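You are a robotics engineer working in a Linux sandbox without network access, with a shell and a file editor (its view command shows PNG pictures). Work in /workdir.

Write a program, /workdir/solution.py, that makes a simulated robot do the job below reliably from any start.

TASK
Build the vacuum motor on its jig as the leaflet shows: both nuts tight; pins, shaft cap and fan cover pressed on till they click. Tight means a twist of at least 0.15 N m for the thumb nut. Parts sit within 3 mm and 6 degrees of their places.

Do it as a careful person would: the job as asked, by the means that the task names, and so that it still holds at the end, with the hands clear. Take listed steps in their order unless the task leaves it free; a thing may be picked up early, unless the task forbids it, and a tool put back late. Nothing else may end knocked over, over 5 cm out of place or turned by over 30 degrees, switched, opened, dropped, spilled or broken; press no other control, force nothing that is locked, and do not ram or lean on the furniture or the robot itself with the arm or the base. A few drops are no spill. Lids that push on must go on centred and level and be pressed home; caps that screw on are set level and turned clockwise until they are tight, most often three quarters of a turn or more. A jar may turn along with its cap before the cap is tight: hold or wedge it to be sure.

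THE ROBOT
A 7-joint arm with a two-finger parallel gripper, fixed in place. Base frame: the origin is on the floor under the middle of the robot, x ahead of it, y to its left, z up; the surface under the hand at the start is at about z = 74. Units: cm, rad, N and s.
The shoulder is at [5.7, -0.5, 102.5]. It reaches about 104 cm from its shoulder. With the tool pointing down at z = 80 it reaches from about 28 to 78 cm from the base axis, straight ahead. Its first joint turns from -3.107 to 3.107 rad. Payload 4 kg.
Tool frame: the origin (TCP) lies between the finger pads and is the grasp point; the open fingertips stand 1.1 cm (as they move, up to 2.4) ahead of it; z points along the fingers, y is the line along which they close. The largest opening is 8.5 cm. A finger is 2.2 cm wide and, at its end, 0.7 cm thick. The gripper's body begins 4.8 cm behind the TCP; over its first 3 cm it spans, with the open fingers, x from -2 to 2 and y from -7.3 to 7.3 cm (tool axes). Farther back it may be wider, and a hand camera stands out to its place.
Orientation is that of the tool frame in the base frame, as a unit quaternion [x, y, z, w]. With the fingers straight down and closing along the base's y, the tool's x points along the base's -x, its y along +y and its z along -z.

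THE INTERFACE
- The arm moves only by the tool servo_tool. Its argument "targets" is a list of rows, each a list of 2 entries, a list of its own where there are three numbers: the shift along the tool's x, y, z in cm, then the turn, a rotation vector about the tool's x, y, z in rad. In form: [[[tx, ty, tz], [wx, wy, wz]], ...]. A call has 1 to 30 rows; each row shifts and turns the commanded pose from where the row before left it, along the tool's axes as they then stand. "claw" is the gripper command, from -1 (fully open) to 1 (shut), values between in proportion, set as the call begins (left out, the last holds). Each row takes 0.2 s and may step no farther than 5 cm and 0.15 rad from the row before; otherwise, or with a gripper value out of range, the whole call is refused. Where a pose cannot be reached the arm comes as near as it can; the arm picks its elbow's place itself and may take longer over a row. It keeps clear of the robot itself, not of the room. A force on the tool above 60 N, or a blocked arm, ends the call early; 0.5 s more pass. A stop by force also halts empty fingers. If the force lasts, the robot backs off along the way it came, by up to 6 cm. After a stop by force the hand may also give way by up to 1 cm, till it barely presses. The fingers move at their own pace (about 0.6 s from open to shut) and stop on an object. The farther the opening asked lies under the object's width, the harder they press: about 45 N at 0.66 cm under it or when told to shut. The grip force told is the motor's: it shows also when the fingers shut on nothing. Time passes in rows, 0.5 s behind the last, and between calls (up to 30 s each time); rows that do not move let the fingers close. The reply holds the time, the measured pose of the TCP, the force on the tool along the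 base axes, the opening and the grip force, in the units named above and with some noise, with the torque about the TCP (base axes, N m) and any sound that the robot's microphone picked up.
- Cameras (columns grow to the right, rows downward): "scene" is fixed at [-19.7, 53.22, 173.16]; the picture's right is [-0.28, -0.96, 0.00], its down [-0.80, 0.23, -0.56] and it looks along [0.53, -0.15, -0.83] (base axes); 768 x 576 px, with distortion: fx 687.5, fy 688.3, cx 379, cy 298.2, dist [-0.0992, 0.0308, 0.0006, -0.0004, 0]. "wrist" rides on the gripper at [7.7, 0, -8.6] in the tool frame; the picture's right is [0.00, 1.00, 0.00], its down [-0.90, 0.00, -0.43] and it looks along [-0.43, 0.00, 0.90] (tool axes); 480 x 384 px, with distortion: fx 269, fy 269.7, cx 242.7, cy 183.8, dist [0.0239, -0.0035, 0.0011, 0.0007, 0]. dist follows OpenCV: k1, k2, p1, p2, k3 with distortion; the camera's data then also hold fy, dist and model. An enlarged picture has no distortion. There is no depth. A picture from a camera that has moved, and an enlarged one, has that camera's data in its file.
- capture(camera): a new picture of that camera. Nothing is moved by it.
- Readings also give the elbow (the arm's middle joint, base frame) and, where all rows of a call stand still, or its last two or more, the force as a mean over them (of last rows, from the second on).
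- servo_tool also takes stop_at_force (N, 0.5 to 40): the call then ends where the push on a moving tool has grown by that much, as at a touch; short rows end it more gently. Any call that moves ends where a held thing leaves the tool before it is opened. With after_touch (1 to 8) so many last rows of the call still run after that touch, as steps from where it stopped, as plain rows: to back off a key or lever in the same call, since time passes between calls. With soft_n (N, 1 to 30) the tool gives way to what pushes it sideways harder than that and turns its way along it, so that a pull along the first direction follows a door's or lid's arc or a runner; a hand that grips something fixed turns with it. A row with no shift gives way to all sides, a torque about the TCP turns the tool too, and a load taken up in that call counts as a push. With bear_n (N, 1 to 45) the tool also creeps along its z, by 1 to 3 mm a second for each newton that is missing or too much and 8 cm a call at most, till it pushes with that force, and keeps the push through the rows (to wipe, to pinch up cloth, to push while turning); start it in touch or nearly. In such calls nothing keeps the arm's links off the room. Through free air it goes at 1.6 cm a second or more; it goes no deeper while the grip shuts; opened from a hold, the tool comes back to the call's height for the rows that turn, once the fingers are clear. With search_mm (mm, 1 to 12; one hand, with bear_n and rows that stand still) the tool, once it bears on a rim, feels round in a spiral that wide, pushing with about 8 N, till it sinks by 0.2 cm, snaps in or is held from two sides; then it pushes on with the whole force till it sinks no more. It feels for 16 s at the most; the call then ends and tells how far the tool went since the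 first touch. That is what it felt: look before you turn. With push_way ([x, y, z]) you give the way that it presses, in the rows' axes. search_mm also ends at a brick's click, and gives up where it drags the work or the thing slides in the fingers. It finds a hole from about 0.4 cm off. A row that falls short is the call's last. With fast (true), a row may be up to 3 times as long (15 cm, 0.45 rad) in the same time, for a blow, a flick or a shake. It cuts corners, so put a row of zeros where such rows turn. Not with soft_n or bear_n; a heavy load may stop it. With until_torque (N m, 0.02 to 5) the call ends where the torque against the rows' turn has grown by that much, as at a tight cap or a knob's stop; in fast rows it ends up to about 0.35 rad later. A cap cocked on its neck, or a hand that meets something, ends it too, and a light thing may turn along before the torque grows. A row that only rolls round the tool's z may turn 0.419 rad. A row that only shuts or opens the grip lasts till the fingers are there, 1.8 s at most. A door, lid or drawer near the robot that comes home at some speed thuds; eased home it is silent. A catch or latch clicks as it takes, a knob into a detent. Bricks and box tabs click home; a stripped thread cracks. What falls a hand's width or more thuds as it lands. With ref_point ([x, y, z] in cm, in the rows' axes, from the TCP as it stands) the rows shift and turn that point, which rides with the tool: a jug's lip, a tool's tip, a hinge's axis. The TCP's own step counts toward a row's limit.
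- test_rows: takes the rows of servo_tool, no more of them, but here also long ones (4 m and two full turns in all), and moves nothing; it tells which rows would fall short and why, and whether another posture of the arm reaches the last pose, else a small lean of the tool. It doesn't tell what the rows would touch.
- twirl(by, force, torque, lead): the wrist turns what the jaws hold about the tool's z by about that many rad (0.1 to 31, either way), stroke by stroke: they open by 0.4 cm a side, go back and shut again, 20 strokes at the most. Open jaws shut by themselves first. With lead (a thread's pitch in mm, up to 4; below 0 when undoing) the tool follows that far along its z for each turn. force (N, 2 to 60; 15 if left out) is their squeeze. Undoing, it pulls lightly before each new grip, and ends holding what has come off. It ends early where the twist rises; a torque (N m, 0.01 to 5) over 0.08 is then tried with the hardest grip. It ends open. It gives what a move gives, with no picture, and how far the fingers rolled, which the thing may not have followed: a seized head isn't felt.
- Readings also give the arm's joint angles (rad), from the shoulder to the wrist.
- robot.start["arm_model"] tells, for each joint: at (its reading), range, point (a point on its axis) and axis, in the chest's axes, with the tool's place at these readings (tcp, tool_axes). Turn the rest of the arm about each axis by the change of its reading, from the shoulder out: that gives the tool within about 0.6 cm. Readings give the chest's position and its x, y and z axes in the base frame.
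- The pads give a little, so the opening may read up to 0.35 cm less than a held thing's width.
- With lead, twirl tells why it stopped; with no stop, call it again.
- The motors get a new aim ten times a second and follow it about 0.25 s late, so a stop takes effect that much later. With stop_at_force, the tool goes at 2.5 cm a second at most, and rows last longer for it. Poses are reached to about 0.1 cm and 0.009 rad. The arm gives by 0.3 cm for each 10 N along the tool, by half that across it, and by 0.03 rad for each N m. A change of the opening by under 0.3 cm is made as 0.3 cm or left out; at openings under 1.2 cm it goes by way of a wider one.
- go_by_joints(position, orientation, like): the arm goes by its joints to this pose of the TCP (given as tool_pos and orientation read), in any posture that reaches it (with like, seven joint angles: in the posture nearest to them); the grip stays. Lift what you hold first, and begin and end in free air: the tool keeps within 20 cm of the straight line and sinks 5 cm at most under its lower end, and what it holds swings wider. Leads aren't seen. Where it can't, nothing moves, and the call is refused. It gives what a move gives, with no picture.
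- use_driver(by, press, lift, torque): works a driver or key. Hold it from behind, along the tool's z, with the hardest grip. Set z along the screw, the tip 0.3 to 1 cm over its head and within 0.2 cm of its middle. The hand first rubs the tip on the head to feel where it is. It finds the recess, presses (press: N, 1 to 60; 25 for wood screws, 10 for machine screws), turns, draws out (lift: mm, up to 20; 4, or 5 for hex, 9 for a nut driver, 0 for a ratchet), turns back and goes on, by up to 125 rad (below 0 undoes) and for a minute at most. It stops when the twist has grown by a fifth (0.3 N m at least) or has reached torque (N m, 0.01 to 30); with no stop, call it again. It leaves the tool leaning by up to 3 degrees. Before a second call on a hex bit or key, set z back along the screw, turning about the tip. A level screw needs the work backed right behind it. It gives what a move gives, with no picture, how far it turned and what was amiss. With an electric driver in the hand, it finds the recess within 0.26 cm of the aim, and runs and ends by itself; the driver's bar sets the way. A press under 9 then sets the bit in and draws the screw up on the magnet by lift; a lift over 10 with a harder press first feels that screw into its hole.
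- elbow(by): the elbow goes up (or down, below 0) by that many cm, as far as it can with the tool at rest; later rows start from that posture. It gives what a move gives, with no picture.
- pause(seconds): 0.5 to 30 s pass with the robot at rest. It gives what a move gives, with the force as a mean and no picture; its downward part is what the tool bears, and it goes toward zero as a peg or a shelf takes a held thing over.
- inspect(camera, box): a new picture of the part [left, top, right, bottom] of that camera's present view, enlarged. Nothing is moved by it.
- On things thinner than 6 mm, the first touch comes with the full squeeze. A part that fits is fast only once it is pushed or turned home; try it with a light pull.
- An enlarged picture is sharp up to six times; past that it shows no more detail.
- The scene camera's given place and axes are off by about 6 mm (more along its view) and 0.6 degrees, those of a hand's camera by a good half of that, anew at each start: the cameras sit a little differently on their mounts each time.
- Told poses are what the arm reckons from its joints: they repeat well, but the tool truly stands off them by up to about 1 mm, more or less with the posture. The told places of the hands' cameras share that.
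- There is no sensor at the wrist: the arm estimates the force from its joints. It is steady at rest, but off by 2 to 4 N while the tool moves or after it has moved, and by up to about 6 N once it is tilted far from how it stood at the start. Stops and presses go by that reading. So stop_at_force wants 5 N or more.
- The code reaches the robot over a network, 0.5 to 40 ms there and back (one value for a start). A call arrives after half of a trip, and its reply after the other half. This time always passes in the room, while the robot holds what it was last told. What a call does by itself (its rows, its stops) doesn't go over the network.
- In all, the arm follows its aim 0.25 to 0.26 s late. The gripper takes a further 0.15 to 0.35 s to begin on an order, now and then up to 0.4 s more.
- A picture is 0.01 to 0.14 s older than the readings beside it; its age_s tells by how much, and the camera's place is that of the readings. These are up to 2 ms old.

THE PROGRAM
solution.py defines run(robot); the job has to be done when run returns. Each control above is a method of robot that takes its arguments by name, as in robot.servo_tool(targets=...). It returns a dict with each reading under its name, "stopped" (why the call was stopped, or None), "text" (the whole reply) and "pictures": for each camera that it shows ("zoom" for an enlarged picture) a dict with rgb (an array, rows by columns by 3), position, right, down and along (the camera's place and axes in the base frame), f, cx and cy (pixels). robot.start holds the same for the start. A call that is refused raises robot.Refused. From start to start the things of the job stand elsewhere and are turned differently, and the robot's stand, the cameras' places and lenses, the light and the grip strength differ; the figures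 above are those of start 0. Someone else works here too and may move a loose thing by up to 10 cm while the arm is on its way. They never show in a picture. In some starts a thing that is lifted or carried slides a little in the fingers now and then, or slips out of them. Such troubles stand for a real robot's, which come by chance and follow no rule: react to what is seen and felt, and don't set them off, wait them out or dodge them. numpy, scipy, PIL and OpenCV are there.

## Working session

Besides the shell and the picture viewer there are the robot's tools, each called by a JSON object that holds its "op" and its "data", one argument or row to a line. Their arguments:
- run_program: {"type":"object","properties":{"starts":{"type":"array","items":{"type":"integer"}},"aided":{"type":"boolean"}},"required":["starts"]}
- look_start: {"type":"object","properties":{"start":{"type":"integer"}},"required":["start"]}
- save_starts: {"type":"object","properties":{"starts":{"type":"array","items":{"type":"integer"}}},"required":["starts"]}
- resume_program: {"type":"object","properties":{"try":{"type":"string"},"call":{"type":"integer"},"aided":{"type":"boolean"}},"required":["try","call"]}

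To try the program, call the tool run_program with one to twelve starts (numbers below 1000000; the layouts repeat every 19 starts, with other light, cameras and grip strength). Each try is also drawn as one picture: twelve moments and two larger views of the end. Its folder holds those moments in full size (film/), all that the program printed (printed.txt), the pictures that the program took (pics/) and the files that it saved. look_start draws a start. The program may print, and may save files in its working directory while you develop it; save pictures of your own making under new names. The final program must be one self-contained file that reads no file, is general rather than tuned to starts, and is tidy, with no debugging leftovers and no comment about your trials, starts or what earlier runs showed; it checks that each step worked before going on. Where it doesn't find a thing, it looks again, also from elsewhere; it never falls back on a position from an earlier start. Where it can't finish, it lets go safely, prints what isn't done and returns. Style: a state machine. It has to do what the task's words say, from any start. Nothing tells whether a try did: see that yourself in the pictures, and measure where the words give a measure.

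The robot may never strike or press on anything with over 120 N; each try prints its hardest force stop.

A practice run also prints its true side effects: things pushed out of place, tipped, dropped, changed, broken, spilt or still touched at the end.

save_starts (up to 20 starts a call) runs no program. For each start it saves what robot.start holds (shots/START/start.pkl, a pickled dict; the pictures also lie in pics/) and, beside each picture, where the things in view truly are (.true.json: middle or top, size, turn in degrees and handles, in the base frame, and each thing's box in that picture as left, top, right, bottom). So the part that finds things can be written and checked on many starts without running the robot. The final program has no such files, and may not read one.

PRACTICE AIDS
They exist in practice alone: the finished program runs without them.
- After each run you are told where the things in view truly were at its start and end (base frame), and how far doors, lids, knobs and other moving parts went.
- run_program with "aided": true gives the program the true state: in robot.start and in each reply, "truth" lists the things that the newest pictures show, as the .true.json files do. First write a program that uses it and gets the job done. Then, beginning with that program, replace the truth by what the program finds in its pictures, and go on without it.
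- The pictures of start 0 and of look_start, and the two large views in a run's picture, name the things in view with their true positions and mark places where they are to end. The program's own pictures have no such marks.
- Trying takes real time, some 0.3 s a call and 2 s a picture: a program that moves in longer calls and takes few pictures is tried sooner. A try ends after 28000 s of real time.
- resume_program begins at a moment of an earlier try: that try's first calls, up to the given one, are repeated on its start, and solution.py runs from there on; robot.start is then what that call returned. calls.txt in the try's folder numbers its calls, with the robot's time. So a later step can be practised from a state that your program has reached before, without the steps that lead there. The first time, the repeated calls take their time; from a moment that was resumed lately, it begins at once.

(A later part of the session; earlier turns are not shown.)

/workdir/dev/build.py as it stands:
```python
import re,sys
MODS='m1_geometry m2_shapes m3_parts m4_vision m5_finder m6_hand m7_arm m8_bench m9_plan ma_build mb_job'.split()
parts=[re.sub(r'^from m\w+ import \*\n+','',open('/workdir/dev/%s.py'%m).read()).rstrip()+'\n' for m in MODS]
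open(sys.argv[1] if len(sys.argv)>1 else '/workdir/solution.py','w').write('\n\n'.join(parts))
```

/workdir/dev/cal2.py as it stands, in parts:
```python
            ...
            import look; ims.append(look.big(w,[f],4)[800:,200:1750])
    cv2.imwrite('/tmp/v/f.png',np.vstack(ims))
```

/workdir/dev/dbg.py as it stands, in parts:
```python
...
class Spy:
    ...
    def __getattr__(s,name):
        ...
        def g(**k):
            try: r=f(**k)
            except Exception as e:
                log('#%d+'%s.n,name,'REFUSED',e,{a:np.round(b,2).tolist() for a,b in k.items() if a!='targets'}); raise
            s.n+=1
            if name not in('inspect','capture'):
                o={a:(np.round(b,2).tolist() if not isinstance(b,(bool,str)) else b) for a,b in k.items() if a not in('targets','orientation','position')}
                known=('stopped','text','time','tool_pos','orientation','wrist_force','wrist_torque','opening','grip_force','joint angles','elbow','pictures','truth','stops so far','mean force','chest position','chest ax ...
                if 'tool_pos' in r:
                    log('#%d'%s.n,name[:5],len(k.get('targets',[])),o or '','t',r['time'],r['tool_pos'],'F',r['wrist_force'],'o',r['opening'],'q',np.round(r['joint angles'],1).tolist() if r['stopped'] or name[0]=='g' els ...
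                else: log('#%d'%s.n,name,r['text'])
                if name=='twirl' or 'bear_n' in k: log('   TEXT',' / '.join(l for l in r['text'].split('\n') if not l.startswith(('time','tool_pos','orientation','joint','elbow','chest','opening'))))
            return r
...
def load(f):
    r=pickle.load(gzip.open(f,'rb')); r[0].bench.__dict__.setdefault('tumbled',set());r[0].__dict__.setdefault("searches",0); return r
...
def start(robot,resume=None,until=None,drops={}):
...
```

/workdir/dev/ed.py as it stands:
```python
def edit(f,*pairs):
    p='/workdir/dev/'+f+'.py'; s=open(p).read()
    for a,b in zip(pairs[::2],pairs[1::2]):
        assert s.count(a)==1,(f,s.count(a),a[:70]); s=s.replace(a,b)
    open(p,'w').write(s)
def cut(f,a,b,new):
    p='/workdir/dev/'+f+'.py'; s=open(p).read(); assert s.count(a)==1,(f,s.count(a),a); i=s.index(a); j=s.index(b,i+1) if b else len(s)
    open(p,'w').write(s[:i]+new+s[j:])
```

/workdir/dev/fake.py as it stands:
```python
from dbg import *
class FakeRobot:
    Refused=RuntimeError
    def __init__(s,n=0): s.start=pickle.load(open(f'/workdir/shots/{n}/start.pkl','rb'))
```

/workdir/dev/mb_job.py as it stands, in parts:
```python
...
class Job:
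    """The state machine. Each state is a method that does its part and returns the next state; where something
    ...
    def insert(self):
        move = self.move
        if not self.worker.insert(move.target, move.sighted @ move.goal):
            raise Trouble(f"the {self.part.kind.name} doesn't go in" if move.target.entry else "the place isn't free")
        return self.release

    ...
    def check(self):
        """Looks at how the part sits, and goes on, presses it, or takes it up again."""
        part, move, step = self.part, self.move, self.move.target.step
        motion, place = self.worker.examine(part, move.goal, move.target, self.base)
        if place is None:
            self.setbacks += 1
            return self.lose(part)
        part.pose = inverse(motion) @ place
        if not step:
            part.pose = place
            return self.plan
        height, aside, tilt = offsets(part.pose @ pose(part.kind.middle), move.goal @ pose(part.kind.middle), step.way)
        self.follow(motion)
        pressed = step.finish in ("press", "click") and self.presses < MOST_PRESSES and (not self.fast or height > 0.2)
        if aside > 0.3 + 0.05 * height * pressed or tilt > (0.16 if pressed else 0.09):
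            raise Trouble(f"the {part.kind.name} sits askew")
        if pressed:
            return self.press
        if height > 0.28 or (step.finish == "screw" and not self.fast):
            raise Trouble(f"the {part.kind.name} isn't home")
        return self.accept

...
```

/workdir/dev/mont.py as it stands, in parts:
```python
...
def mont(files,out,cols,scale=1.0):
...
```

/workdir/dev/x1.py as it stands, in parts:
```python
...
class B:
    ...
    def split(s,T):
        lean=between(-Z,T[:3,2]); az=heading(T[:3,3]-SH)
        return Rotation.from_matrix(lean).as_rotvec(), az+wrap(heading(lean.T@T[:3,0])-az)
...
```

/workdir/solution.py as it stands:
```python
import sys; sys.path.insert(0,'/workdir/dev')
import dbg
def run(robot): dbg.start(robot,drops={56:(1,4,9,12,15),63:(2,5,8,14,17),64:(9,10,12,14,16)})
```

```bash
cd /workdir; for r in 038_start34 039_start55; do n=$(grep -n "STATE insert.*\[fan cover\]" runs/$r/log.txt | tail -1 | cut -d: -f1); m=$(grep -n "SAY fan cover: done" runs/$r/log.txt | cut -d: -f1); sed -n "$n,${m}p" runs/$r/log.txt | grep -v "^   TEXT" | grep -v "examine.*borne 0.[0123]" | grep -v "STATE\|go_by\|claw" | sed -e 's/servo//; s/ t [0-9.]* / /; s/ q .*stopped/ STOP/; s/step.*borne//' | cut -c1-110; echo; done
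```

```text
#817  3 {'stop_at_force': 15} [53.45, 28.01, 97.73] F [3.2, 0.4, -0.1] o 4.44 q   
#818  3 {'stop_at_force': 15} [53.44, 28.04, 97.07] F [1.9, 0.2, 0.2] o 4.44 q   
#819  17 {'stop_at_force': 10} [53.54, 28.03, 92.46] F [-0.6, -2.0, -1.4] o 4.44 q   
INSERTED h 0.26 aside 0.10 tilt 0.005
#821  4  [53.45, 28.11, 96.48] F [0.5, 1.6, -0.4] o 4.84 q   
#822  4  [53.26, 27.91, 105.71] F [1.9, 0.3, 0.6] o 4.84 q   
#824  13  [41.14, 30.17, 100.26] F [3.1, 0.2, -0.2] o 4.84 q   
FIT f0825_352 sight work  0.57 [ 0.01  -0.018 -0.03 ] yaw 0.0 tilt 0.0
FIT f0825_353 examine fan cover  0.62 [53.661 28.097 85.676] yaw 14.8 tilt 0.8
FIT f0825_354 examine fan cover  0.62 [53.593 28.094 85.764] yaw 14.8 tilt 0.2
CHECK fan cover h 0.30 aside 0.17 tilt 0.004 press
#829  2 {'stop_at_force': 10} [53.42, 27.96, 93.54] F [0.9, 0.6, -0.6] o 4.84 q   
#830  3 {'stop_at_force': 10} [53.46, 28.02, 92.83] F [-0.2, 0.4, 0.6] o 4.84 q   
#831  6 {'stop_at_force': 8} [53.43, 28.01, 92.16] F [-0.5, 0.3, 0.7] o 4.84 STOP in row 6': "the force on the
#832  3  [53.49, 28.04, 92.18] F [-1.5, 0.3, 4.2] o 4.89 q   
#833  4  [53.49, 28.06, 92.17] F [-1.7, -0.8, 6.7] o 4.89 q   
#834  4  [53.45, 28.05, 92.16] F [-1.9, 0.3, 12.4] o 4.91 q   
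#835  3  [53.45, 28.05, 92.15] F [-2.3, 0.2, 16.9] o 4.91 q   
#836  4  [53.39, 27.96, 92.11] F [-3.5, -1.4, 13.7] o 5.0 q   
#837  3  [53.47, 27.99, 92.21] F [-3.8, -4.9, 31.4] o 4.44 q   
#838  4  [53.47, 28.05, 92.11] F [-3.8, -2.4, 32.4] o 4.96 q   
#839  4  [53.48, 28.03, 92.13] F [-3.9, -2.7, 34.8] o 4.84 q   
#840  4  [53.46, 28.04, 92.12] F [-2.9, -2.7, 36.7] o 4.84 q   
#841  4  [53.49, 28.02, 92.04] F [-2.2, 0.2, 40.4] o 5.19 q   
#842  4  [53.54, 28.03, 91.97] F [-2.3, -0.4, 45.2] o 5.28 q   
#843  4  [53.55, 28.01, 91.95] F [-2.7, 0.5, 48.0] o 5.32 q   
#844  4  [53.52, 28.04, 91.96] F [-1.9, 0.2, 52.3] o 5.32 q   
#845  10  [53.49, 27.9, 92.56] F [1.8, 0.5, 0.1] o 4.91 STOP in row 10': 'the held thing left the tool; the co
#847  2  [53.47, 27.89, 95.59] F [1.6, -1.1, 0.3] o 5.52 q   
#848  4  [53.38, 27.92, 105.72] F [-1.6, 0.0, -2.0] o 5.52 q   
#850  13  [41.23, 30.13, 100.32] F [1.5, -0.3, -0.1] o 5.52 q   
FIT f0851_359 sight work  0.59 [-0.031  0.053 -0.032] yaw -0.0 tilt 0.0
FIT f0851_360 examine fan cover  0.62 [53.664 28.155 85.722] yaw 14.7 tilt 0.4
FIT f0851_361 examine fan cover  0.61 [53.603 28.144 85.815] yaw 14.7 tilt 0.2
FIT f0851_365 examine fan cover  -0.00 [53.401 28.023 89.944] yaw 14.7 tilt 0.6
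CHECK fan cover h 0.26 aside 0.26 tilt 0.006 press
#853  11  [53.44, 27.98, 96.83] F [-0.4, 1.1, 1.7] o 4.91 q   
#854  2 {'stop_at_force': 10} [53.47, 28.01, 93.5] F [-1.4, 0.0, 0.4] o 4.91 q   
#855  3 {'stop_at_force': 10} [53.45, 28.02, 92.9] F [-1.0, 0.2, 1.4] o 4.91 q   
#856  6 {'stop_at_force': 8} [53.48, 28.04, 92.16] F [-2.2, -0.4, 1.3] o 4.91 STOP in row 6': "the force on th
#857  4  [53.48, 28.05, 92.16] F [-2.6, -0.7, 5.0] o 4.91 q   
#858  4  [53.48, 28.07, 92.14] F [-3.7, -1.4, 9.5] o 4.96 q   
#859  4  [53.48, 28.06, 92.14] F [-2.9, -0.6, 13.4] o 5.0 q   
#860  4  [53.51, 28.04, 92.18] F [-2.4, -0.6, 18.6] o 4.68 q   
#861  4  [53.5, 28.05, 92.17] F [-2.2, -0.4, 22.0] o 4.72 q   
#862  4  [53.49, 28.06, 92.16] F [-1.7, -0.8, 26.3] o 4.76 q   
#863  4  [53.5, 28.03, 92.16] F [-2.4, -0.3, 30.4] o 4.76 q   
#864  4  [53.48, 28.06, 92.15] F [-1.9, -0.3, 34.8] o 4.8 q   
#865  4  [53.47, 28.07, 92.14] F [-2.7, -0.7, 37.7] o 4.84 q   
#866  4  [53.44, 28.1, 92.11] F [-2.5, -1.5, 42.5] o 4.89 q   
#867  4  [53.5, 28.09, 91.98] F [-0.3, -2.4, 44.9] o 5.28 q   
#868  4  [53.5, 28.09, 91.97] F [-0.5, -1.4, 47.3] o 5.28 q   
#869  4  [53.51, 28.07, 91.96] F [0.7, -0.3, 51.3] o 5.32 q   
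#870  10  [53.6, 28.07, 92.74] F [0.8, -0.2, 0.6] o 4.89 STOP in row 10': 'the held thing left the tool; the c
#872  2  [53.59, 28.06, 95.81] F [-1.7, -1.1, -0.9] o 5.47 q   
#873  4  [53.4, 28.0, 105.76] F [-2.7, -0.2, 0.7] o 5.47 q   
#875  13  [41.23, 30.2, 100.3] F [2.4, -0.3, -0.1] o 5.47 q   
FIT f0876_366 sight work  0.59 [-0.024  0.035 -0.024] yaw -0.0 tilt 0.0
FIT f0876_367 examine fan cover  0.61 [53.436 27.999 85.614] yaw 14.7 tilt 0.8
FIT f0876_368 examine fan cover  0.61 [53.408 28.018 85.658] yaw 14.7 tilt 1.0
CHECK fan cover h 0.19 aside 0.02 tilt 0.017 press
#878  11  [53.43, 28.0, 96.8] F [-0.2, 0.1, -0.2] o 4.89 q   
#879  2 {'stop_at_force': 10} [53.44, 28.03, 93.47] F [-0.2, 0.3, 0.2] o 4.89 q   
#880  3 {'stop_at_force': 10} [53.45, 28.07, 92.79] F [-1.6, 0.2, 0.4] o 4.89 q   
#881  6 {'stop_at_force': 8} [53.48, 28.01, 92.09] F [-0.7, 0.8, 1.2] o 4.89 STOP in row 6': "the force on the
#882  4  [53.5, 28.03, 92.08] F [-1.2, 0.5, 5.1] o 4.89 q   
#883  4  [53.5, 28.05, 92.07] F [-0.9, 0.1, 9.4] o 4.91 q   
#884  4  [53.5, 28.05, 92.06] F [-1.8, -0.4, 12.5] o 4.91 q   
#885  4  [53.48, 28.05, 92.05] F [-0.8, 0.5, 16.5] o 4.96 q   
#886  4  [53.49, 28.07, 92.02] F [-1.8, -0.1, 20.9] o 5.0 q   
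#887  4  [53.47, 28.08, 92.06] F [-1.9, -0.4, 25.1] o 4.76 q   
#888  4  [53.46, 28.07, 92.05] F [-1.7, 0.0, 29.0] o 4.76 q   
#889  4  [53.42, 28.06, 91.96] F [-2.0, -1.3, 31.0] o 4.8 q   {'heard': 'snap'}
#890  7  [53.56, 28.06, 92.83] F [-1.3, -0.3, -0.8] o 4.91 STOP in row 7': 'the held thing left the tool; the 
#892  2  [53.52, 28.01, 95.81] F [1.6, 1.4, 1.2] o 5.52 q   
#893  4  [53.04, 27.8, 105.63] F [-0.1, -1.8, -0.3] o 5.52 q   
#895  13  [40.96, 30.06, 100.14] F [1.1, 0.1, -0.1] o 5.52 q   
FIT f0896_373 sight work  0.63 [-0.029  0.032 -0.018] yaw -0.0 tilt 0.0
FIT f0896_374 examine fan cover  0.59 [53.48  27.999 85.485] yaw 14.7 tilt 0.8
FIT f0896_375 examine fan cover  0.61 [53.421 28.031 85.56 ] yaw 14.7 tilt 1.2
CHECK fan cover h 0.09 aside 0.01 tilt 0.020 accept
SAY fan cover: done

#802  3 {'stop_at_force': 15} [46.44, 35.07, 97.98] F [-2.5, 0.2, 0.2] o 4.4 q   
#803  3 {'stop_at_force': 15} [46.33, 35.04, 97.26] F [-1.7, 0.9, -0.1] o 4.4 q   
#804  17 {'stop_at_force': 10} [46.45, 35.14, 92.63] F [-3.2, 1.4, -1.4] o 4.4 q   
INSERTED h 0.32 aside 0.10 tilt 0.005
#806  4  [46.45, 35.16, 96.73] F [-1.6, -0.7, -0.5] o 4.85 q   
#807  4  [46.22, 34.98, 105.73] F [-1.7, 0.4, 0.4] o 4.85 q   
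#809  12  [33.87, 34.96, 100.3] F [-0.6, 0.5, 0.5] o 4.85 q   
FIT f0810_344 sight work  0.59 [ 0.09  -0.075  0.01 ] yaw 0.1 tilt 0.0
FIT f0810_345 examine fan cover  0.62 [46.552 35.174 85.701] yaw 30.3 tilt 0.7
FIT f0810_346 examine fan cover  0.61 [46.533 35.205 85.738] yaw 30.3 tilt 0.5
CHECK fan cover h 0.24 aside 0.19 tilt 0.012 press
#812  9  [46.43, 35.05, 96.83] F [-1.8, 0.3, -0.1] o 4.85 q   
#813  2 {'stop_at_force': 10} [46.4, 35.07, 93.45] F [-2.6, 0.0, 0.5] o 4.85 q   
#814  3 {'stop_at_force': 10} [46.41, 35.07, 92.83] F [-2.7, 0.7, 1.2] o 4.85 q   
#815  6 {'stop_at_force': 8} [46.45, 35.03, 92.17] F [-2.4, 1.1, 1.7] o 4.85 STOP in row 6': "the force on the
#816  4  [46.45, 35.03, 92.16] F [-2.8, 0.7, 5.8] o 4.85 q   
#817  4  [46.45, 35.04, 92.14] F [-2.0, 0.2, 10.3] o 4.88 q   
#818  4  [46.44, 35.07, 92.13] F [-1.5, -1.4, 15.0] o 4.92 q   
#819  4  [46.44, 35.07, 92.12] F [-1.8, -0.7, 17.7] o 4.96 q   
#820  4  [46.46, 35.07, 92.1] F [-2.6, -1.4, 22.2] o 5.0 q   
#821  4  [46.46, 35.07, 92.14] F [-2.2, -2.2, 27.5] o 4.81 q   
#822  4  [46.46, 35.07, 92.14] F [-1.5, -2.4, 31.0] o 4.81 q   
#823  4  [46.45, 35.08, 92.13] F [-1.1, -3.0, 35.4] o 4.81 q   
#824  4  [46.45, 35.08, 92.13] F [-1.7, -2.1, 38.3] o 4.81 q   
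#825  4  [46.43, 35.0, 91.91] F [-1.2, -4.8, 40.3] o 5.59 q   
#826  4  [46.44, 35.02, 91.48] F [1.3, -1.4, 39.7] o 6.7 q   
#827  3  [46.47, 35.01, 92.02] F [-0.7, -5.3, 50.6] o 5.11 q   
#828  4  [46.47, 34.97, 92.0] F [0.1, -4.6, 54.1] o 5.22 q   
#829  10  [46.59, 35.07, 92.67] F [-2.2, 0.4, 1.2] o 4.55 STOP in row 10': 'the held thing left the tool; the 
#831  2  [46.58, 35.09, 96.62] F [-2.1, -0.7, 0.9] o 5.48 q   
#832  5  [46.39, 34.89, 105.66] F [-2.3, 0.1, 1.0] o 5.48 q   
#834  12  [33.99, 34.97, 100.18] F [-2.4, 0.1, 0.3] o 5.48 q   
FIT f0835_351 sight work  0.62 [ 0.066 -0.06  -0.007] yaw 0.1 tilt 0.0
FIT f0835_352 examine fan cover  0.57 [46.442 35.13  85.799] yaw 30.4 tilt 0.6
FIT f0835_353 examine fan cover  0.59 [46.522 35.134 85.688] yaw 30.4 tilt 0.4
FIT f0835_354 examine fan cover  0.41 [46.431 35.334 86.098] yaw 30.4 tilt 2.4
CHECK fan cover h 0.24 aside 0.13 tilt 0.007 press
#837  18  [46.37, 35.06, 96.74] F [-1.0, -0.2, 0.5] o 4.88 q   
#838  2 {'stop_at_force': 10} [46.44, 35.1, 93.46] F [-1.9, 0.7, 1.2] o 4.88 q   
#839  3 {'stop_at_force': 10} [46.41, 35.1, 92.78] F [-3.6, 0.1, 1.7] o 4.88 q   
#840  6 {'stop_at_force': 8} [46.39, 35.15, 92.17] F [-2.7, 0.1, 2.6] o 4.88 STOP in row 6': "the force on the
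#841  4  [46.4, 35.16, 92.15] F [-2.8, -0.1, 6.6] o 4.92 q   
#842  4  [46.33, 35.11, 92.12] F [-2.7, -1.0, 11.2] o 4.92 q   
#843  3  [46.31, 35.11, 92.09] F [-3.6, -1.7, 16.2] o 5.0 q   
#844  4  [46.38, 35.15, 92.15] F [-3.0, -2.1, 22.8] o 4.81 q   
#845  4  [46.38, 35.14, 92.14] F [-1.8, -0.9, 27.0] o 4.81 q   
#846  4  [46.37, 35.14, 92.14] F [-0.9, -1.4, 31.4] o 4.81 q   
#847  4  [46.2, 35.1, 91.99] F [-3.1, -2.5, 32.7] o 5.29 q   
#848  4  [46.34, 35.12, 92.08] F [-2.2, -2.5, 37.8] o 5.0 q   
#849  4  [46.33, 35.11, 92.06] F [-3.3, -3.6, 42.4] o 5.03 q   
#850  4  [46.31, 35.1, 92.03] F [-3.9, -3.0, 46.7] o 5.11 q   
#851  4  [46.27, 35.09, 91.95] F [-5.2, -4.0, 50.6] o 5.25 q   
#852  4  [46.24, 35.08, 91.93] F [-6.2, -3.8, 55.2] o 5.33 q   
#853  9  [46.31, 35.1, 92.06] F [-1.8, 0.9, 3.5] o 4.92 STOP in row 8': 'the held thing left the tool; the com
#855  2  [46.35, 35.09, 95.95] F [-2.3, 0.6, 0.9] o 5.51 q   
#858  13  [33.95, 35.0, 100.14] F [0.2, 0.5, -0.6] o 5.51 q   
FIT f0859_358 sight work  0.62 [ 0.02  -0.034 -0.03 ] yaw 0.0 tilt 0.0
FIT f0859_359 examine fan cover  0.57 [46.418 35.041 85.532] yaw 30.5 tilt 0.9
FIT f0859_360 examine fan cover  0.57 [46.391 35.044 85.569] yaw 30.5 tilt 0.7
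CHECK fan cover h 0.11 aside 0.08 tilt 0.016 press
#861  9  [46.42, 35.1, 96.61] F [-1.5, 0.2, 0.9] o 4.92 q   
#862  2 {'stop_at_force': 10} [46.34, 35.09, 93.26] F [-1.2, -0.2, 1.5] o 4.92 q   
#863  3 {'stop_at_force': 10} [46.42, 35.1, 92.59] F [-1.6, 0.4, 1.7] o 4.92 q   
#864  6 {'stop_at_force': 8} [46.37, 35.08, 92.07] F [-2.6, -0.2, 1.4] o 4.92 STOP in row 6': "the force on th
#865  4  [46.37, 35.1, 92.06] F [-3.2, -0.6, 5.4] o 4.92 q   
#866  4  [46.37, 35.12, 92.04] F [-4.3, -1.6, 10.2] o 4.96 q   
#867  4  [46.36, 35.17, 92.07] F [-3.1, -2.5, 16.8] o 4.62 q   
#868  4  [46.37, 35.16, 92.07] F [-3.8, -2.9, 19.9] o 4.62 q   
#869  4  [46.36, 35.14, 92.06] F [-3.2, -1.7, 23.6] o 4.62 q   
#870  4  [46.36, 35.13, 92.05] F [-2.8, -2.1, 28.1] o 4.66 q   
#871  4  [46.37, 35.09, 92.05] F [-3.2, -1.8, 30.8] o 4.74 q   
#872  4  [46.32, 35.07, 91.95] F [-4.4, -3.1, 35.2] o 4.77 q   {'heard': 'snap'}
#873  7  [46.46, 35.13, 92.67] F [-0.7, -2.0, 0.4] o 4.51 STOP in row 7': 'the held thing left the tool; the c
#875  2  [46.47, 35.13, 96.49] F [-2.7, -0.2, 1.2] o 5.51 q   
#876  4  [46.11, 34.83, 105.48] F [-0.9, -0.3, 0.0] o 5.51 q   
#878  12  [33.78, 34.79, 100.0] F [-1.7, 0.9, 1.0] o 5.51 q   
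FIT f0879_365 sight work  0.65 [ 0.018 -0.047 -0.014] yaw 0.1 tilt 0.0
FIT f0879_366 examine fan cover  0.59 [46.332 35.04  85.466] yaw 30.5 tilt 0.7
FIT f0879_367 examine fan cover  0.59 [46.316 35.032 85.487] yaw 30.5 tilt 0.6
CHECK fan cover h 0.05 aside 0.09 tilt 0.010 accept
SAY fan cover: done
```

```bash
cd /workdir/dev; cat > _e.py <<'E'
from ed import *
edit('mb_job',
'''        if height > 0.28 or (step.finish == "screw" and not self.fast):
''','''        if height > (0.28 if self.fast or not step.finish else 0.15) or (step.finish == "screw" and not self.fast):
''')
E
./py _e.py; timeout 560 ./py dry.py 3 2>&1 | tail -8 | cut -c1-200; python build.py; cd ..; python -m pyflakes solution.py 2>/dev/null | head; python -c "import solution; print('ok')"; wc solution.py; awk 'length>125' solution.py | wc -l; grep -n -i "trial\|run 0\|start 0\|debug\|open(\|pickle\|TODO" solution.py | grep -v "self.todo\|open_to" | head
```

```text
3 cpu 156 bad [] missing [] way ['inlet seal', 'bearing', 'lock pin'] | lock pin->mat c8.2 g0.96 w1.2/2.2 t15/15 cpu52 | bearing->mat c1.6 g0.30 w2.5/3.5 t0/0 cpu1 | inlet seal->mat c4.3 g0.38 w0.9/1.
ok
  2343  14736 121624 solution.py
2
```

{"op": "run_program", "data": {
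  "starts": [95,96,98,100,105,106]
}}

```text
start 95: the program ran to its end; ended at 1875 s after 835 calls; force stops 0; side effects: none; picture: runs/041_start95/film.png
truly, at the start (base frame, cm): end frame middle [25.2, 42.9, 79.8], turned -14.0 degrees; wound stator middle [13.8, 56.0, 76.3], turned -139.0 degrees; wound rotor middle [55.9, 0.4, 76.0], turned -8.0 degrees; fan bracket middle [23.1, 70.0, 75.5], turned -80.0 degrees; shaft spacer middle [35.6, 48.5, 74.5], turned -54.0 degrees; fan impeller middle [40.8, 56.9, 75.0], turned -44.0 degrees; flanged collar middle [48.6, 22.7, 74.5], turned -15.0 degrees; inlet seal middle [54.6, 43.1, 74.5], turned 122.0 degrees; motor bearing middle [35.4, 21.6, 74.4], turned 52.0 degrees; brush holder middle [29.1, 31.4, 74.7], turned 56.0 degrees; motor bearing middle [67.5, -3.2, 74.4], turned 170.0 degrees; brush holder middle [48.9, 46.7, 74.7], turned -140.0 degrees; shaft cap middle [62.3, 38.0, 74.7], turned 169.0 degrees; fan cover middle [80.7, 10.7, 76.7], turned -14.0 degrees; lock pin middle [67.4, 5.3, 74.6], turned -107.0 degrees; lock pin middle [54.7, 48.3, 74.6], turned 79.0 degrees
truly, at the end (base frame, cm): end frame middle [46.3, 35.0, 81.2], turned -45.0 degrees; wound stator middle [46.3, 35.1, 82.1], turned 134.0 degrees; fan bracket middle [46.3, 35.1, 85.1], turned -46.0 degrees; fan impeller middle [46.3, 35.1, 88.7], turned -60.0 degrees; flanged collar middle [46.3, 35.1, 88.3], turned 100.0 degrees; inlet seal middle [46.3, 35.1, 90.3], turned 92.0 degrees; motor bearing middle [46.3, 35.0, 76.8], turned 50.0 degrees; brush holder middle [43.3, 38.0, 78.5], turned 135.0 degrees; shaft cap middle [46.3, 35.1, 89.9], turned 151.0 degrees; fan cover middle [46.3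, 35.1, 88.2], turned 15.0 degrees; lock pin middle [43.0, 38.4, 79.4], turned 14.0 degrees; leaflet middle [71.6, 53.0, 87.3], turned -51.0 degrees
end frame: done
lower bearing: done
stator: done
rotor: done
first brush holder: done
second brush holder: done
first lock pin: done
second lock pin: done
fan bracket: done
upper bearing: done
first thumb nut: done
second thumb nut: the thumb nut isn't home
second thumb nut: done
spacer: done
impeller: done
collar: done
shaft cap: done
fan cover: done
inlet seal: done
The motor is built.

start 96: the program ran to its end; ended at 1870 s after 826 calls; force stops 0; side effects: none; picture: runs/041_start96/film.png
truly, at the start (base frame, cm): end frame middle [28.3, 40.0, 79.8], turned -49.0 degrees; wound stator middle [13.6, 50.6, 76.3], turned -73.0 degrees; wound rotor middle [56.9, 5.0, 76.0], turned 34.0 degrees; fan bracket middle [24.2, 69.9, 75.5], turned 68.0 degrees; shaft spacer middle [76.8, 3.4, 74.5], turned -178.0 degrees; fan impeller middle [47.4, 51.4, 75.0], turned 56.0 degrees; flanged collar middle [36.2, 31.6, 74.5], turned -143.0 degrees; inlet seal middle [59.9, 36.0, 74.5], turned -165.0 degrees; motor bearing middle [35.7, 24.6, 74.4], turned -170.0 degrees; brush holder middle [42.3, 27.4, 74.7], turned -48.0 degrees; motor bearing middle [44.7, 19.5, 74.4], turned 39.0 degrees; brush holder middle [50.4, 16.5, 74.7], turned -133.0 degrees; shaft cap middle [70.2, 1.2, 74.7], turned -169.0 degrees; fan cover middle [81.3, 13.5, 76.7], turned -45.0 degrees; lock pin middle [90.5, 17.6, 74.6], turned 90.0 degrees; lock pin middle [73.3, 9.3, 74.6], turned -144.0 degrees
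truly, at the end (base frame, cm): end frame middle [49.8, 31.5, 81.2], turned 136.0 degrees; wound stator middle [49.9, 31.5, 82.1], turned -44.0 degrees; wound rotor middle [49.8, 31.5, 82.9], turned -165.0 degrees; fan bracket middle [49.9, 31.5, 85.1], turned -44.0 degrees; fan impeller middle [49.9, 31.5, 88.8], turned 42.0 degrees; flanged collar middle [49.8, 31.5, 88.4], turned -178.0 degrees; inlet seal middle [49.9, 31.5, 90.3], turned 167.0 degrees; brush holder middle [46.9, 34.4, 78.5], turned 136.0 degrees; motor bearing middle [49.8, 31.5, 76.8], turned -97.0 degrees; brush holder middle [52.8, 28.5, 78.5], turned -44.0 degrees; shaft cap middle [49.8, 31.5, 89.9], turned -99.0 degrees; fan cover middle [49.9, 31.5, 88.2], turned -29.0 degrees; lock pin middle [53.2, 28.2, 79.4], turned 71.0 degrees; leaflet middle [76.7, 48.4, 87.3], turned -44.0 degrees
end frame: done
lower bearing: done
stator: the stator doesn't show under the fingers
stator: done
rotor: done
first brush holder: done
second brush holder: done
first lock pin: done
second lock pin: done
fan bracket: done
upper bearing: done
first thumb nut: done
second thumb nut: done
spacer: done
impeller: done
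collar: done
shaft cap: done
fan cover: done
inlet seal: done
The motor is built.

start 98: the program ran to its end; ended at 2107 s after 971 calls; force stops 0; side effects: none; picture: runs/041_start98/film.png
truly, at the start (base frame, cm): end frame middle [41.1, 36.7, 79.8], turned 160.0 degrees; wound stator middle [30.7, 46.4, 76.3], turned -60.0 degrees; wound rotor middle [75.8, 37.0, 76.0], turned 43.0 degrees; fan bracket middle [38.5, 61.1, 75.5], turned 77.0 degrees; shaft spacer middle [66.1, 20.6, 74.5], turned 78.0 degrees; fan impeller middle [54.4, 49.4, 75.0], turned 136.0 degrees; flanged collar middle [68.4, 5.0, 74.5], turned -15.0 degrees; inlet seal middle [68.6, 41.4, 74.5], turned 4.0 degrees; motor bearing middle [59.1, 23.6, 74.4], turned -151.0 degrees; brush holder middle [47.4, 25.9, 74.7], turned -58.0 degrees; motor bearing middle [86.3, 20.1, 74.4], turned 60.0 degrees; brush holder middle [54.9, 19.5, 74.7], turned -50.0 degrees; shaft cap middle [72.3, 8.4, 74.7], turned -54.0 degrees; fan cover middle [101.8, 21.9, 76.7], turned 7.0 degrees; lock pin middle [59.2, 38.1, 76.0], turned -162.0 degrees; lock pin middle [79.8, 27.0, 74.6], turned 43.0 degrees
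truly, at the end (base frame, cm): end frame middle [60.5, 35.0, 81.2], turned 135.0 degrees; wound stator middle [60.5, 35.1, 82.1], turned -45.0 degrees; fan bracket middle [60.4, 35.0, 85.1], turned 135.0 degrees; fan impeller middle [60.5, 35.1, 88.7], turned 121.0 degrees; flanged collar middle [60.5, 35.1, 88.3], turned 1.0 degrees; inlet seal middle [60.5, 35.0, 90.3], turned 46.0 degrees; brush holder middle [57.5, 37.9, 78.5], turned 135.0 degrees; brush holder middle [63.4, 32.0, 78.5], turned -44.0 degrees; shaft cap middle [60.4, 35.0, 89.9], turned 120.0 degrees; fan cover middle [60.4, 35.0, 88.2], turned -60.0 degrees; lock pin middle [63.8, 31.7, 79.4], turned 61.0 degrees; lock pin middle [57.1, 38.3, 79.4], turned -176.0 degrees; leaflet middle [75.5, 64.7, 87.3], turned -44.0 degrees
end frame: the fingers did not get the lock pin
end frame: done
lower bearing: done
stator: done
rotor: the fingers did not get the rotor
rotor: the rotor isn't home
rotor: done
first brush holder: done
second brush holder: done
first lock pin: done
second lock pin: done
fan bracket: done
upper bearing: done
first thumb nut: done
second thumb nut: done
spacer: done
impeller: done
collar: done
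shaft cap: done
fan cover: the fan cover sits askew
fan cover: done
inlet seal: done
The motor is built.

start 100: the program ran to its end; ended at 1433 s after 651 calls; force stops 0; side effects: vm stator on the floor; picture: runs/041_start100/film.png
truly, at the start (base frame, cm): end frame middle [40.3, 43.3, 79.8], turned -19.0 degrees; wound stator middle [44.9, 68.6, 76.3], turned -134.0 degrees; wound rotor middle [40.6, -5.2, 76.0], turned -63.0 degrees; fan bracket middle [70.9, 73.8, 75.5], turned 169.0 degrees; shaft spacer middle [67.9, 27.9, 74.5], turned -65.0 degrees; fan impeller middle [61.2, 54.5, 75.0], turned 4.0 degrees; flanged collar middle [41.0, 2.2, 74.5], turned 62.0 degrees; inlet seal middle [66.6, 21.3, 74.5], turned 177.0 degrees; motor bearing middle [71.6, -4.4, 74.4], turned 69.0 degrees; brush holder middle [34.2, 25.7, 74.7], turned 48.0 degrees; motor bearing middle [35.6, 11.9, 74.4], turned 85.0 degrees; brush holder middle [67.0, 37.6, 74.7], turned 55.0 degrees; shaft cap middle [60.9, 11.8, 74.7], turned 145.0 degrees; fan cover middle [55.0, -15.4, 76.7], turned 93.0 degrees; lock pin middle [53.4, 35.7, 76.0], turned 57.0 degrees; lock pin middle [37.6, 32.0, 74.6], turned -56.0 degrees
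truly, at the end (base frame, cm): end frame middle [52.5, 32.0, 81.2], turned 90.0 degrees; wound rotor middle [40.6, -5.2, 76.0], turned -63.0 degrees; fan bracket middle [70.9, 73.8, 75.5], turned 169.0 degrees; shaft spacer middle [67.9, 27.9, 74.5], turned -65.0 degrees; fan impeller middle [61.2, 54.5, 75.0], turned 4.0 degrees; flanged collar middle [41.0, 2.2, 74.5], turned 62.0 degrees; inlet seal middle [66.6, 21.3, 74.5], turned 177.0 degrees; motor bearing middle [71.6, -4.4, 74.4], turned 69.0 degrees; brush holder middle [34.2, 25.7, 74.7], turned 48.0 degrees; motor bearing middle [52.5, 32.0, 76.8], turned -55.0 degrees; brush holder middle [67.0, 37.6, 74.7], turned 55.0 degrees; shaft cap middle [60.9, 11.8, 74.7], turned 145.0 degrees; fan cover middle [55.0, -15.4, 76.7], turned 93.0 degrees; lock pin middle [42.0, 55.6, 74.6], turned -3.0 degrees; lock pin middle [37.6, 32.0, 74.6], turned -56.0 degrees; thumb nut middle [56.5, 8.0, 74.9], turned -69.0 degrees
end frame: done
lower bearing: done
stator: the stator doesn't show anywhere
stator: the stator doesn't show anywhere
stator: the stator doesn't show anywhere
stator: the stator doesn't show anywhere
stator: the stator doesn't show anywhere
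stator: the stator doesn't show anywhere
stator: the stator doesn't show anywhere
Not done: stator, rotor, first brush holder, second brush holder, first lock pin, second lock pin, fan bracket, upper bearing, first thumb nut, second thumb nut, spacer, impeller, collar, shaft cap, fan cover, inlet seal

start 105: the program ran to its end; ended at 1920 s after 852 calls; force stops 0; side effects: none; picture: runs/041_start105/film.png
truly, at the start (base frame, cm): end frame middle [57.3, 39.7, 79.8], turned 94.0 degrees; wound stator middle [60.1, 59.0, 76.3], turned 24.0 degrees; wound rotor middle [51.4, -20.6, 76.0], turned 23.0 degrees; fan bracket middle [78.1, 51.6, 75.5], turned -76.0 degrees; shaft spacer middle [47.6, 24.6, 74.5], turned -169.0 degrees; fan impeller middle [74.9, 34.6, 75.0], turned -49.0 degrees; flanged collar middle [72.6, -1.9, 74.5], turned -142.0 degrees; inlet seal middle [81.8, -6.6, 74.5], turned 12.0 degrees; motor bearing middle [70.2, -13.7, 74.4], turned 158.0 degrees; brush holder middle [75.5, 6.1, 74.7], turned -10.0 degrees; motor bearing middle [52.2, 25.6, 74.4], turned -162.0 degrees; brush holder middle [55.8, -1.4, 74.7], turned -59.0 degrees; shaft cap middle [59.1, 24.1, 74.7], turned -65.0 degrees; fan cover middle [72.9, -27.3, 76.7], turned 137.0 degrees; lock pin middle [68.7, 18.4, 76.0], turned -124.0 degrees; lock pin middle [83.0, 24.0, 74.6], turned -152.0 degrees
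truly, at the end (base frame, cm): end frame middle [67.5, 17.0, 81.2], turned 91.0 degrees; wound stator middle [67.5, 17.0, 82.1], turned 91.0 degrees; wound rotor middle [67.5, 17.0, 82.9], turned 15.0 degrees; fan bracket middle [67.5, 17.0, 85.1], turned -89.0 degrees; fan impeller middle [67.5, 17.0, 88.7], turned -64.0 degrees; flanged collar middle [67.5, 17.0, 88.3], turned -106.0 degrees; inlet seal middle [67.5, 17.0, 90.3], turned 27.0 degrees; brush holder middle [67.4, 21.2, 78.5], turned 91.0 degrees; motor bearing middle [67.5, 17.0, 76.8], turned -40.0 degrees; brush holder middle [67.5, 12.8, 78.5], turned -90.0 degrees; shaft cap middle [67.5, 17.0, 89.9], turned 106.0 degrees; fan cover middle [67.5, 17.0, 88.2], turned 166.0 degrees; lock pin middle [67.6, 12.3, 79.4], turned -15.0 degrees; leaflet middle [97.3, 15.1, 87.3], turned -88.0 degrees
end frame: done
lower bearing: done
stator: the fingers did not get the stator
stator: done
rotor: done
first brush holder: done
second brush holder: done
first lock pin: done
second lock pin: done
fan bracket: the fan bracket doesn't show under the fingers
fan bracket: done
upper bearing: done
first thumb nut: done
second thumb nut: done
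spacer: done
impeller: done
collar: done
shaft cap: done
fan cover: done
inlet seal: done
The motor is built.

start 106: the program ran to its end; ended at 1871 s after 809 calls; force stops 0; side effects: none; picture: runs/041_start106/film.png
truly, at the start (base frame, cm): end frame middle [16.5, 47.2, 79.8], turned 147.0 degrees; wound stator middle [6.6, 62.7, 76.3], turned 60.0 degrees; wound rotor middle [50.3, 13.7, 76.0], turned 143.0 degrees; fan bracket middle [25.2, 66.5, 75.5], turned 64.0 degrees; shaft spacer middle [61.5, 5.6, 74.5], turned 82.0 degrees; fan impeller middle [42.7, 51.1, 75.0], turned 136.0 degrees; flanged collar middle [69.1, 2.6, 74.5], turned -134.0 degrees; inlet seal middle [66.5, 29.4, 74.5], turned 38.0 degrees; motor bearing middle [71.4, 16.3, 74.4], turned 11.0 degrees; brush holder middle [40.9, 19.7, 74.7], turned -10.0 degrees; motor bearing middle [49.4, 22.7, 74.4], turned -84.0 degrees; brush holder middle [58.2, -1.7, 74.7], turned 142.0 degrees; shaft cap middle [33.6, 32.4, 74.7], turned -32.0 degrees; fan cover middle [85.2, 12.5, 76.7], turned 0.0 degrees; lock pin middle [49.9, 30.3, 76.0], turned 69.0 degrees; lock pin middle [68.3, 11.2, 74.6], turned -102.0 degrees
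truly, at the end (base frame, cm): end frame middle [46.3, 35.0, 81.2], turned -45.0 degrees; wound stator middle [46.4, 35.0, 82.1], turned -45.0 degrees; wound rotor middle [46.3, 35.1, 82.9], turned 59.0 degrees; fan bracket middle [46.3, 35.0, 85.1], turned -45.0 degrees; fan impeller middle [46.4, 35.1, 88.7], turned 121.0 degrees; flanged collar middle [46.4, 35.1, 88.3], turned -106.0 degrees; inlet seal middle [46.4, 35.1, 90.3], turned 54.0 degrees; brush holder middle [49.2, 32.0, 78.5], turned -46.0 degrees; motor bearing middle [46.3, 35.1, 76.8], turned 104.0 degrees; shaft cap middle [46.3, 35.1, 89.9], turned 119.0 degrees; fan cover middle [46.3, 35.0, 88.2], turned 30.0 degrees; lock pin middle [49.6, 31.7, 79.4], turned -151.0 degrees; leaflet middle [66.2, 56.0, 87.3], turned -47.0 degrees
end frame: done
lower bearing: the bearing left the fingers
lower bearing: done
stator: done
rotor: done
first brush holder: done
second brush holder: done
first lock pin: done
second lock pin: done
fan bracket: done
upper bearing: done
first thumb nut: done
second thumb nut: done
spacer: done
impeller: done
collar: done
shaft cap: done
fan cover: done
inlet seal: done
The motor is built.
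```

```bash
cd /workdir; ls runs/041_start100 runs/041_start100/film; ls runs/041_start100/pics | wc -l; sed -n 100,150p runs/041_start100/calls.txt | cut -c1-230
```

```text
runs/041_start100:
calls.txt
film
film.png
pics
printed.txt
solution.py

runs/041_start100/film:
00_0s.png
01_25s.png
02_80s.png
03_165s.png
04_207s.png
05_273s.png
06_385s.png
07_523s.png
08_682s.png
09_892s.png
10_1252s.png
11_1433s.png
688
100 194.8 s servo_tool
101 194.8 s inspect
102 196.7 s servo_tool
103 198.0 s servo_tool
104 199.2 s servo_tool
105 199.2 s inspect
106 200.4 s servo_tool
107 204.6 s servo_tool
108 204.6 s inspect
109 204.8 s inspect
110 206.0 s servo_tool
111 207.1 s servo_tool
112 209.2 s servo_tool
113 210.8 s servo_tool
114 212.1 s servo_tool
115 215.2 s servo_tool
116 215.2 s inspect
117 218.4 s servo_tool
118 218.5 s inspect
119 221.7 s go_by_joints
120 221.8 s inspect
121 237.8 s servo_tool
122 241.2 s servo_tool
123 241.3 s inspect
124 243.0 s servo_tool
125 244.6 s servo_tool
126 245.7 s servo_tool
127 245.7 s inspect
128 246.8 s servo_tool
129 248.8 s servo_tool
130 253.3 s servo_tool
131 254.7 s servo_tool
132 254.7 s inspect
133 256.2 s servo_tool
134 259.0 s go_by_joints
135 260.3 s servo_tool
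136 260.3 s inspect
137 261.5 s servo_tool
138 262.6 s servo_tool
139 264.0 s servo_tool
140 265.1 s servo_tool
141 266.4 s servo_tool
142 273.2 s servo_tool
143 273.2 s inspect
144 275.4 s servo_tool
145 281.9 s go_by_joints
146 287.2 s go_by_joints
147 288.9 s servo_tool
148 289.0 s inspect
149 291.2 s servo_tool
150 296.0 s servo_tool
```

View /workdir/runs/041_start100/film.png

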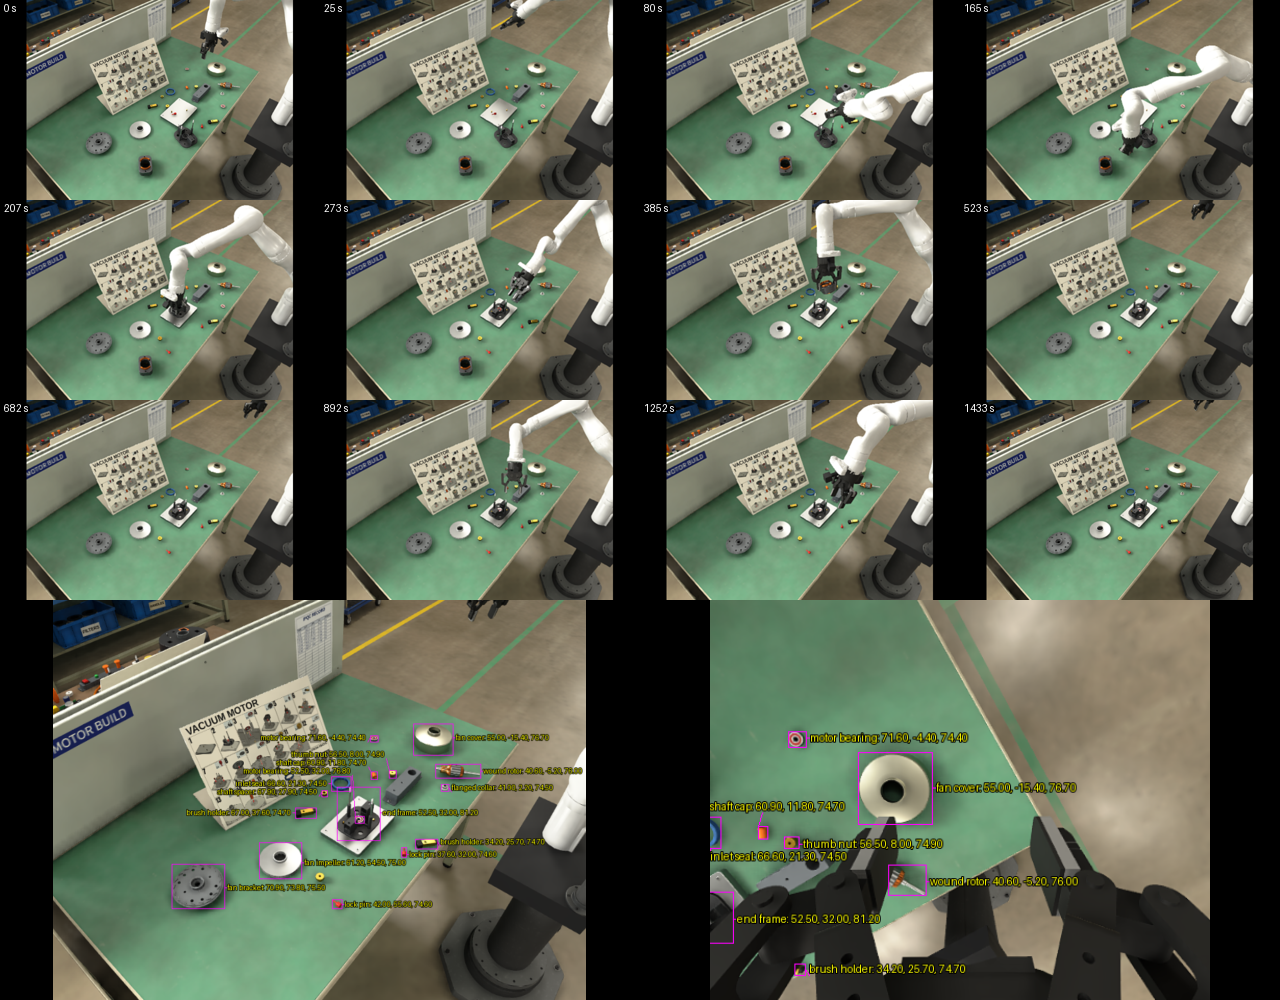

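```bash
cd /workdir; sed -n 168,215p runs/041_start100/calls.txt | tr '\n' ';' ; echo; ls runs/041_start100/pics | grep -E "^(17|18|19|20)[0-9]_" | tr '\n' ' '; cat dev/mont.py
```

```text
168 325.9 s inspect;169 332.9 s servo_tool;170 334.4 s servo_tool;171 334.4 s inspect;172 336.6 s servo_tool;173 339.5 s go_by_joints;174 342.6 s go_by_joints;175 343.7 s servo_tool;176 343.7 s inspect;177 348.2 s servo_tool;178 351.4 s servo_tool;179 351.4 s inspect;180 353.2 s servo_tool;181 354.8 s servo_tool;182 356.4 s servo_tool;183 356.4 s inspect;184 358.3 s servo_tool;185 362.8 s servo_tool;186 362.8 s inspect;187 364.0 s servo_tool;188 365.1 s servo_tool;189 367.0 s servo_tool;190 368.2 s servo_tool;191 369.6 s servo_tool;192 371.1 s servo_tool;193 371.2 s inspect;194 373.6 s servo_tool;195 373.7 s inspect;196 376.3 s go_by_joints;197 379.0 s go_by_joints;198 379.0 s inspect;199 379.1 s inspect;200 384.6 s servo_tool;201 384.6 s inspect;202 384.6 s inspect;203 390.7 s servo_tool;204 390.7 s inspect;205 390.7 s inspect;206 426.8 s go_by_joints;207 426.8 s inspect;208 430.5 s servo_tool;209 430.5 s inspect;210 431.9 s servo_tool;211 435.4 s go_by_joints;212 439.0 s go_by_joints;213 439.0 s inspect;214 439.1 s inspect;215 443.7 s servo_tool;
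172_zoom.json 172_zoom.png 194_zoom.json 194_zoom.png 197_zoom.json 197_zoom.png 203_zoom.json 203_zoom.png 206_zoom.json 206_zoom.png import sys,cv2,numpy as np
def mont(files,out,cols,scale=1.0):
    ims=[cv2.imread(f) if isinstance(f,str) else f for f in files]
    h=max(i.shape[0] for i in ims); w=max(i.shape[1] for i in ims)
    rows=(len(ims)+cols-1)//cols
    M=np.zeros((rows*h,cols*w,3),np.uint8)
    for k,i in enumerate(ims):
        M[k//cols*h:k//cols*h+i.shape[0],k%cols*w:k%cols*w+i.shape[1]]=i
    if scale!=1: M=cv2.resize(M,None,fx=scale,fy=scale,interpolation=cv2.INTER_AREA if scale<1 else cv2.INTER_CUBIC)
    cv2.imwrite(out,M)
if __name__=='__main__':
    mont(sys.argv[4:],sys.argv[1],int(sys.argv[2]),float(sys.argv[3]))
```

```bash
cd /workdir; cat > dev/pp.py <<'E'
"""pp.py RUN_DIR FIRST LAST [cols scale]: montage of the pictures taken by these calls"""
import sys,glob,cv2,json,numpy as np
from mont import mont
d='/workdir/runs/'+sys.argv[1]; a,b=int(sys.argv[2]),int(sys.argv[3])
calls=[int(l.split()[0]) for l in open(d+'/calls.txt') if l.split() and l.split()[-1]=='inspect']
pics=sorted(glob.glob(d+'/pics/*_zoom.png'),key=lambda f:int(f.split('/')[-1].split('_')[0])); print(len(calls),len(pics))
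ims=[]
for c,f in zip(calls,pics):
    if a<=c<=b:
        im=cv2.resize(cv2.imread(f),(480,384)); j=json.load(open(f[:-3]+'json')); print(c,np.round(j['position'],1))
        cv2.putText(im,str(c),(5,25),0,.9,(0,255,255),2); ims.append(im)
mont(ims,'/tmp/v/f.png',int(sys.argv[4]) if len(sys.argv)>4 else 4,float(sys.argv[5]) if len(sys.argv)>5 else .6)
E
cd dev; ./py pp.py 041_start100 176 205 4 .7
```

```text
342 342
176 [ 45.   68.6 100.4]
179 [37.8 72.3 89.1]
183 [37.8 72.3 85.1]
186 [42.7 50.7 87.2]
193 [ 38.9  43.6 100.3]
195 [39.6 31.9 97.5]
198 [ 38.9  43.5 112. ]
199 [ 38.9  43.5 112. ]
201 [ 44.7  38.5 111.1]
202 [ 44.7  38.5 111.1]
204 [ 32.7  47.6 111.2]
205 [ 32.7  47.6 111.2]
```

View /tmp/v/f.png

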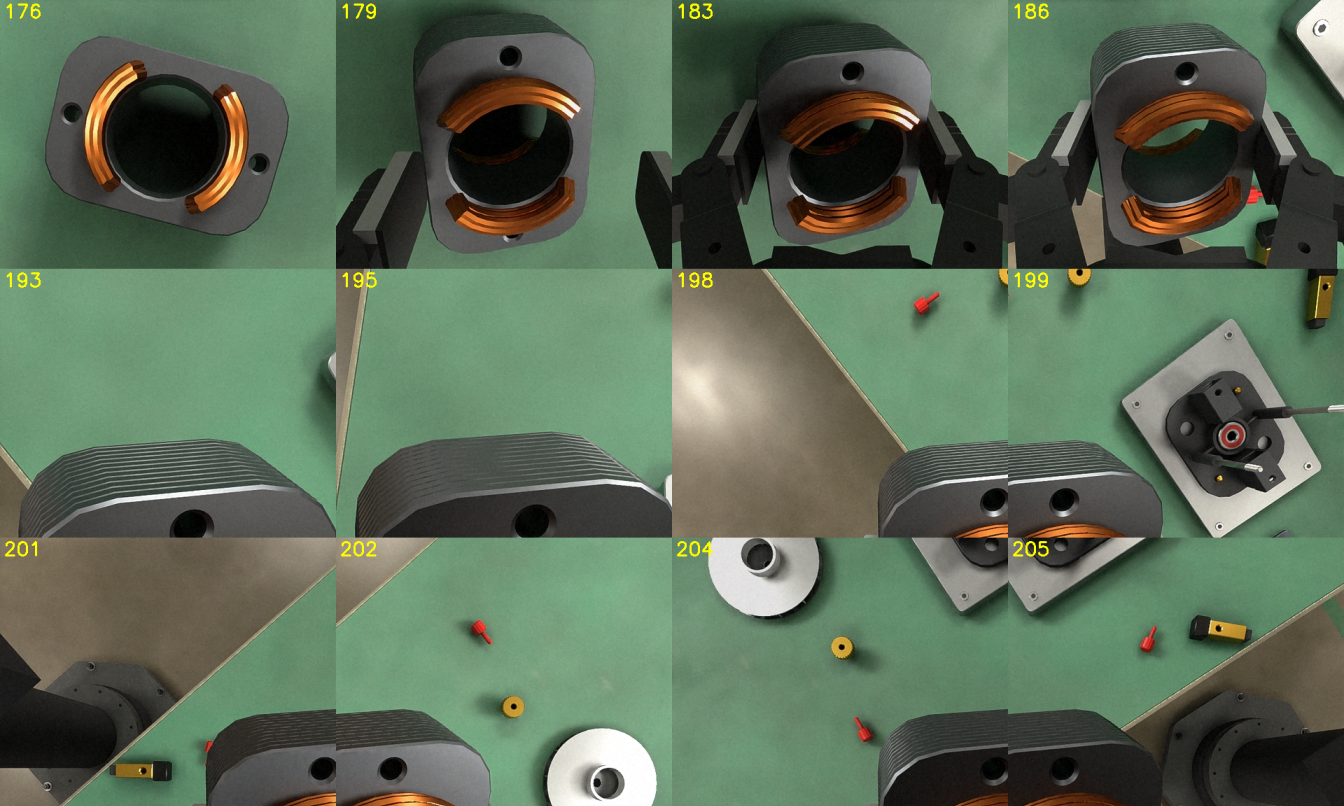

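```bash
cd /workdir; cat > solution.py <<'E'
import sys; sys.path.insert(0,'/workdir/dev')
import dbg
def run(robot):
    s=dbg.Job.search
    dbg.Job.search=lambda j:None
    dbg.start(robot,until=3)
E
```

```text
(no output)
```

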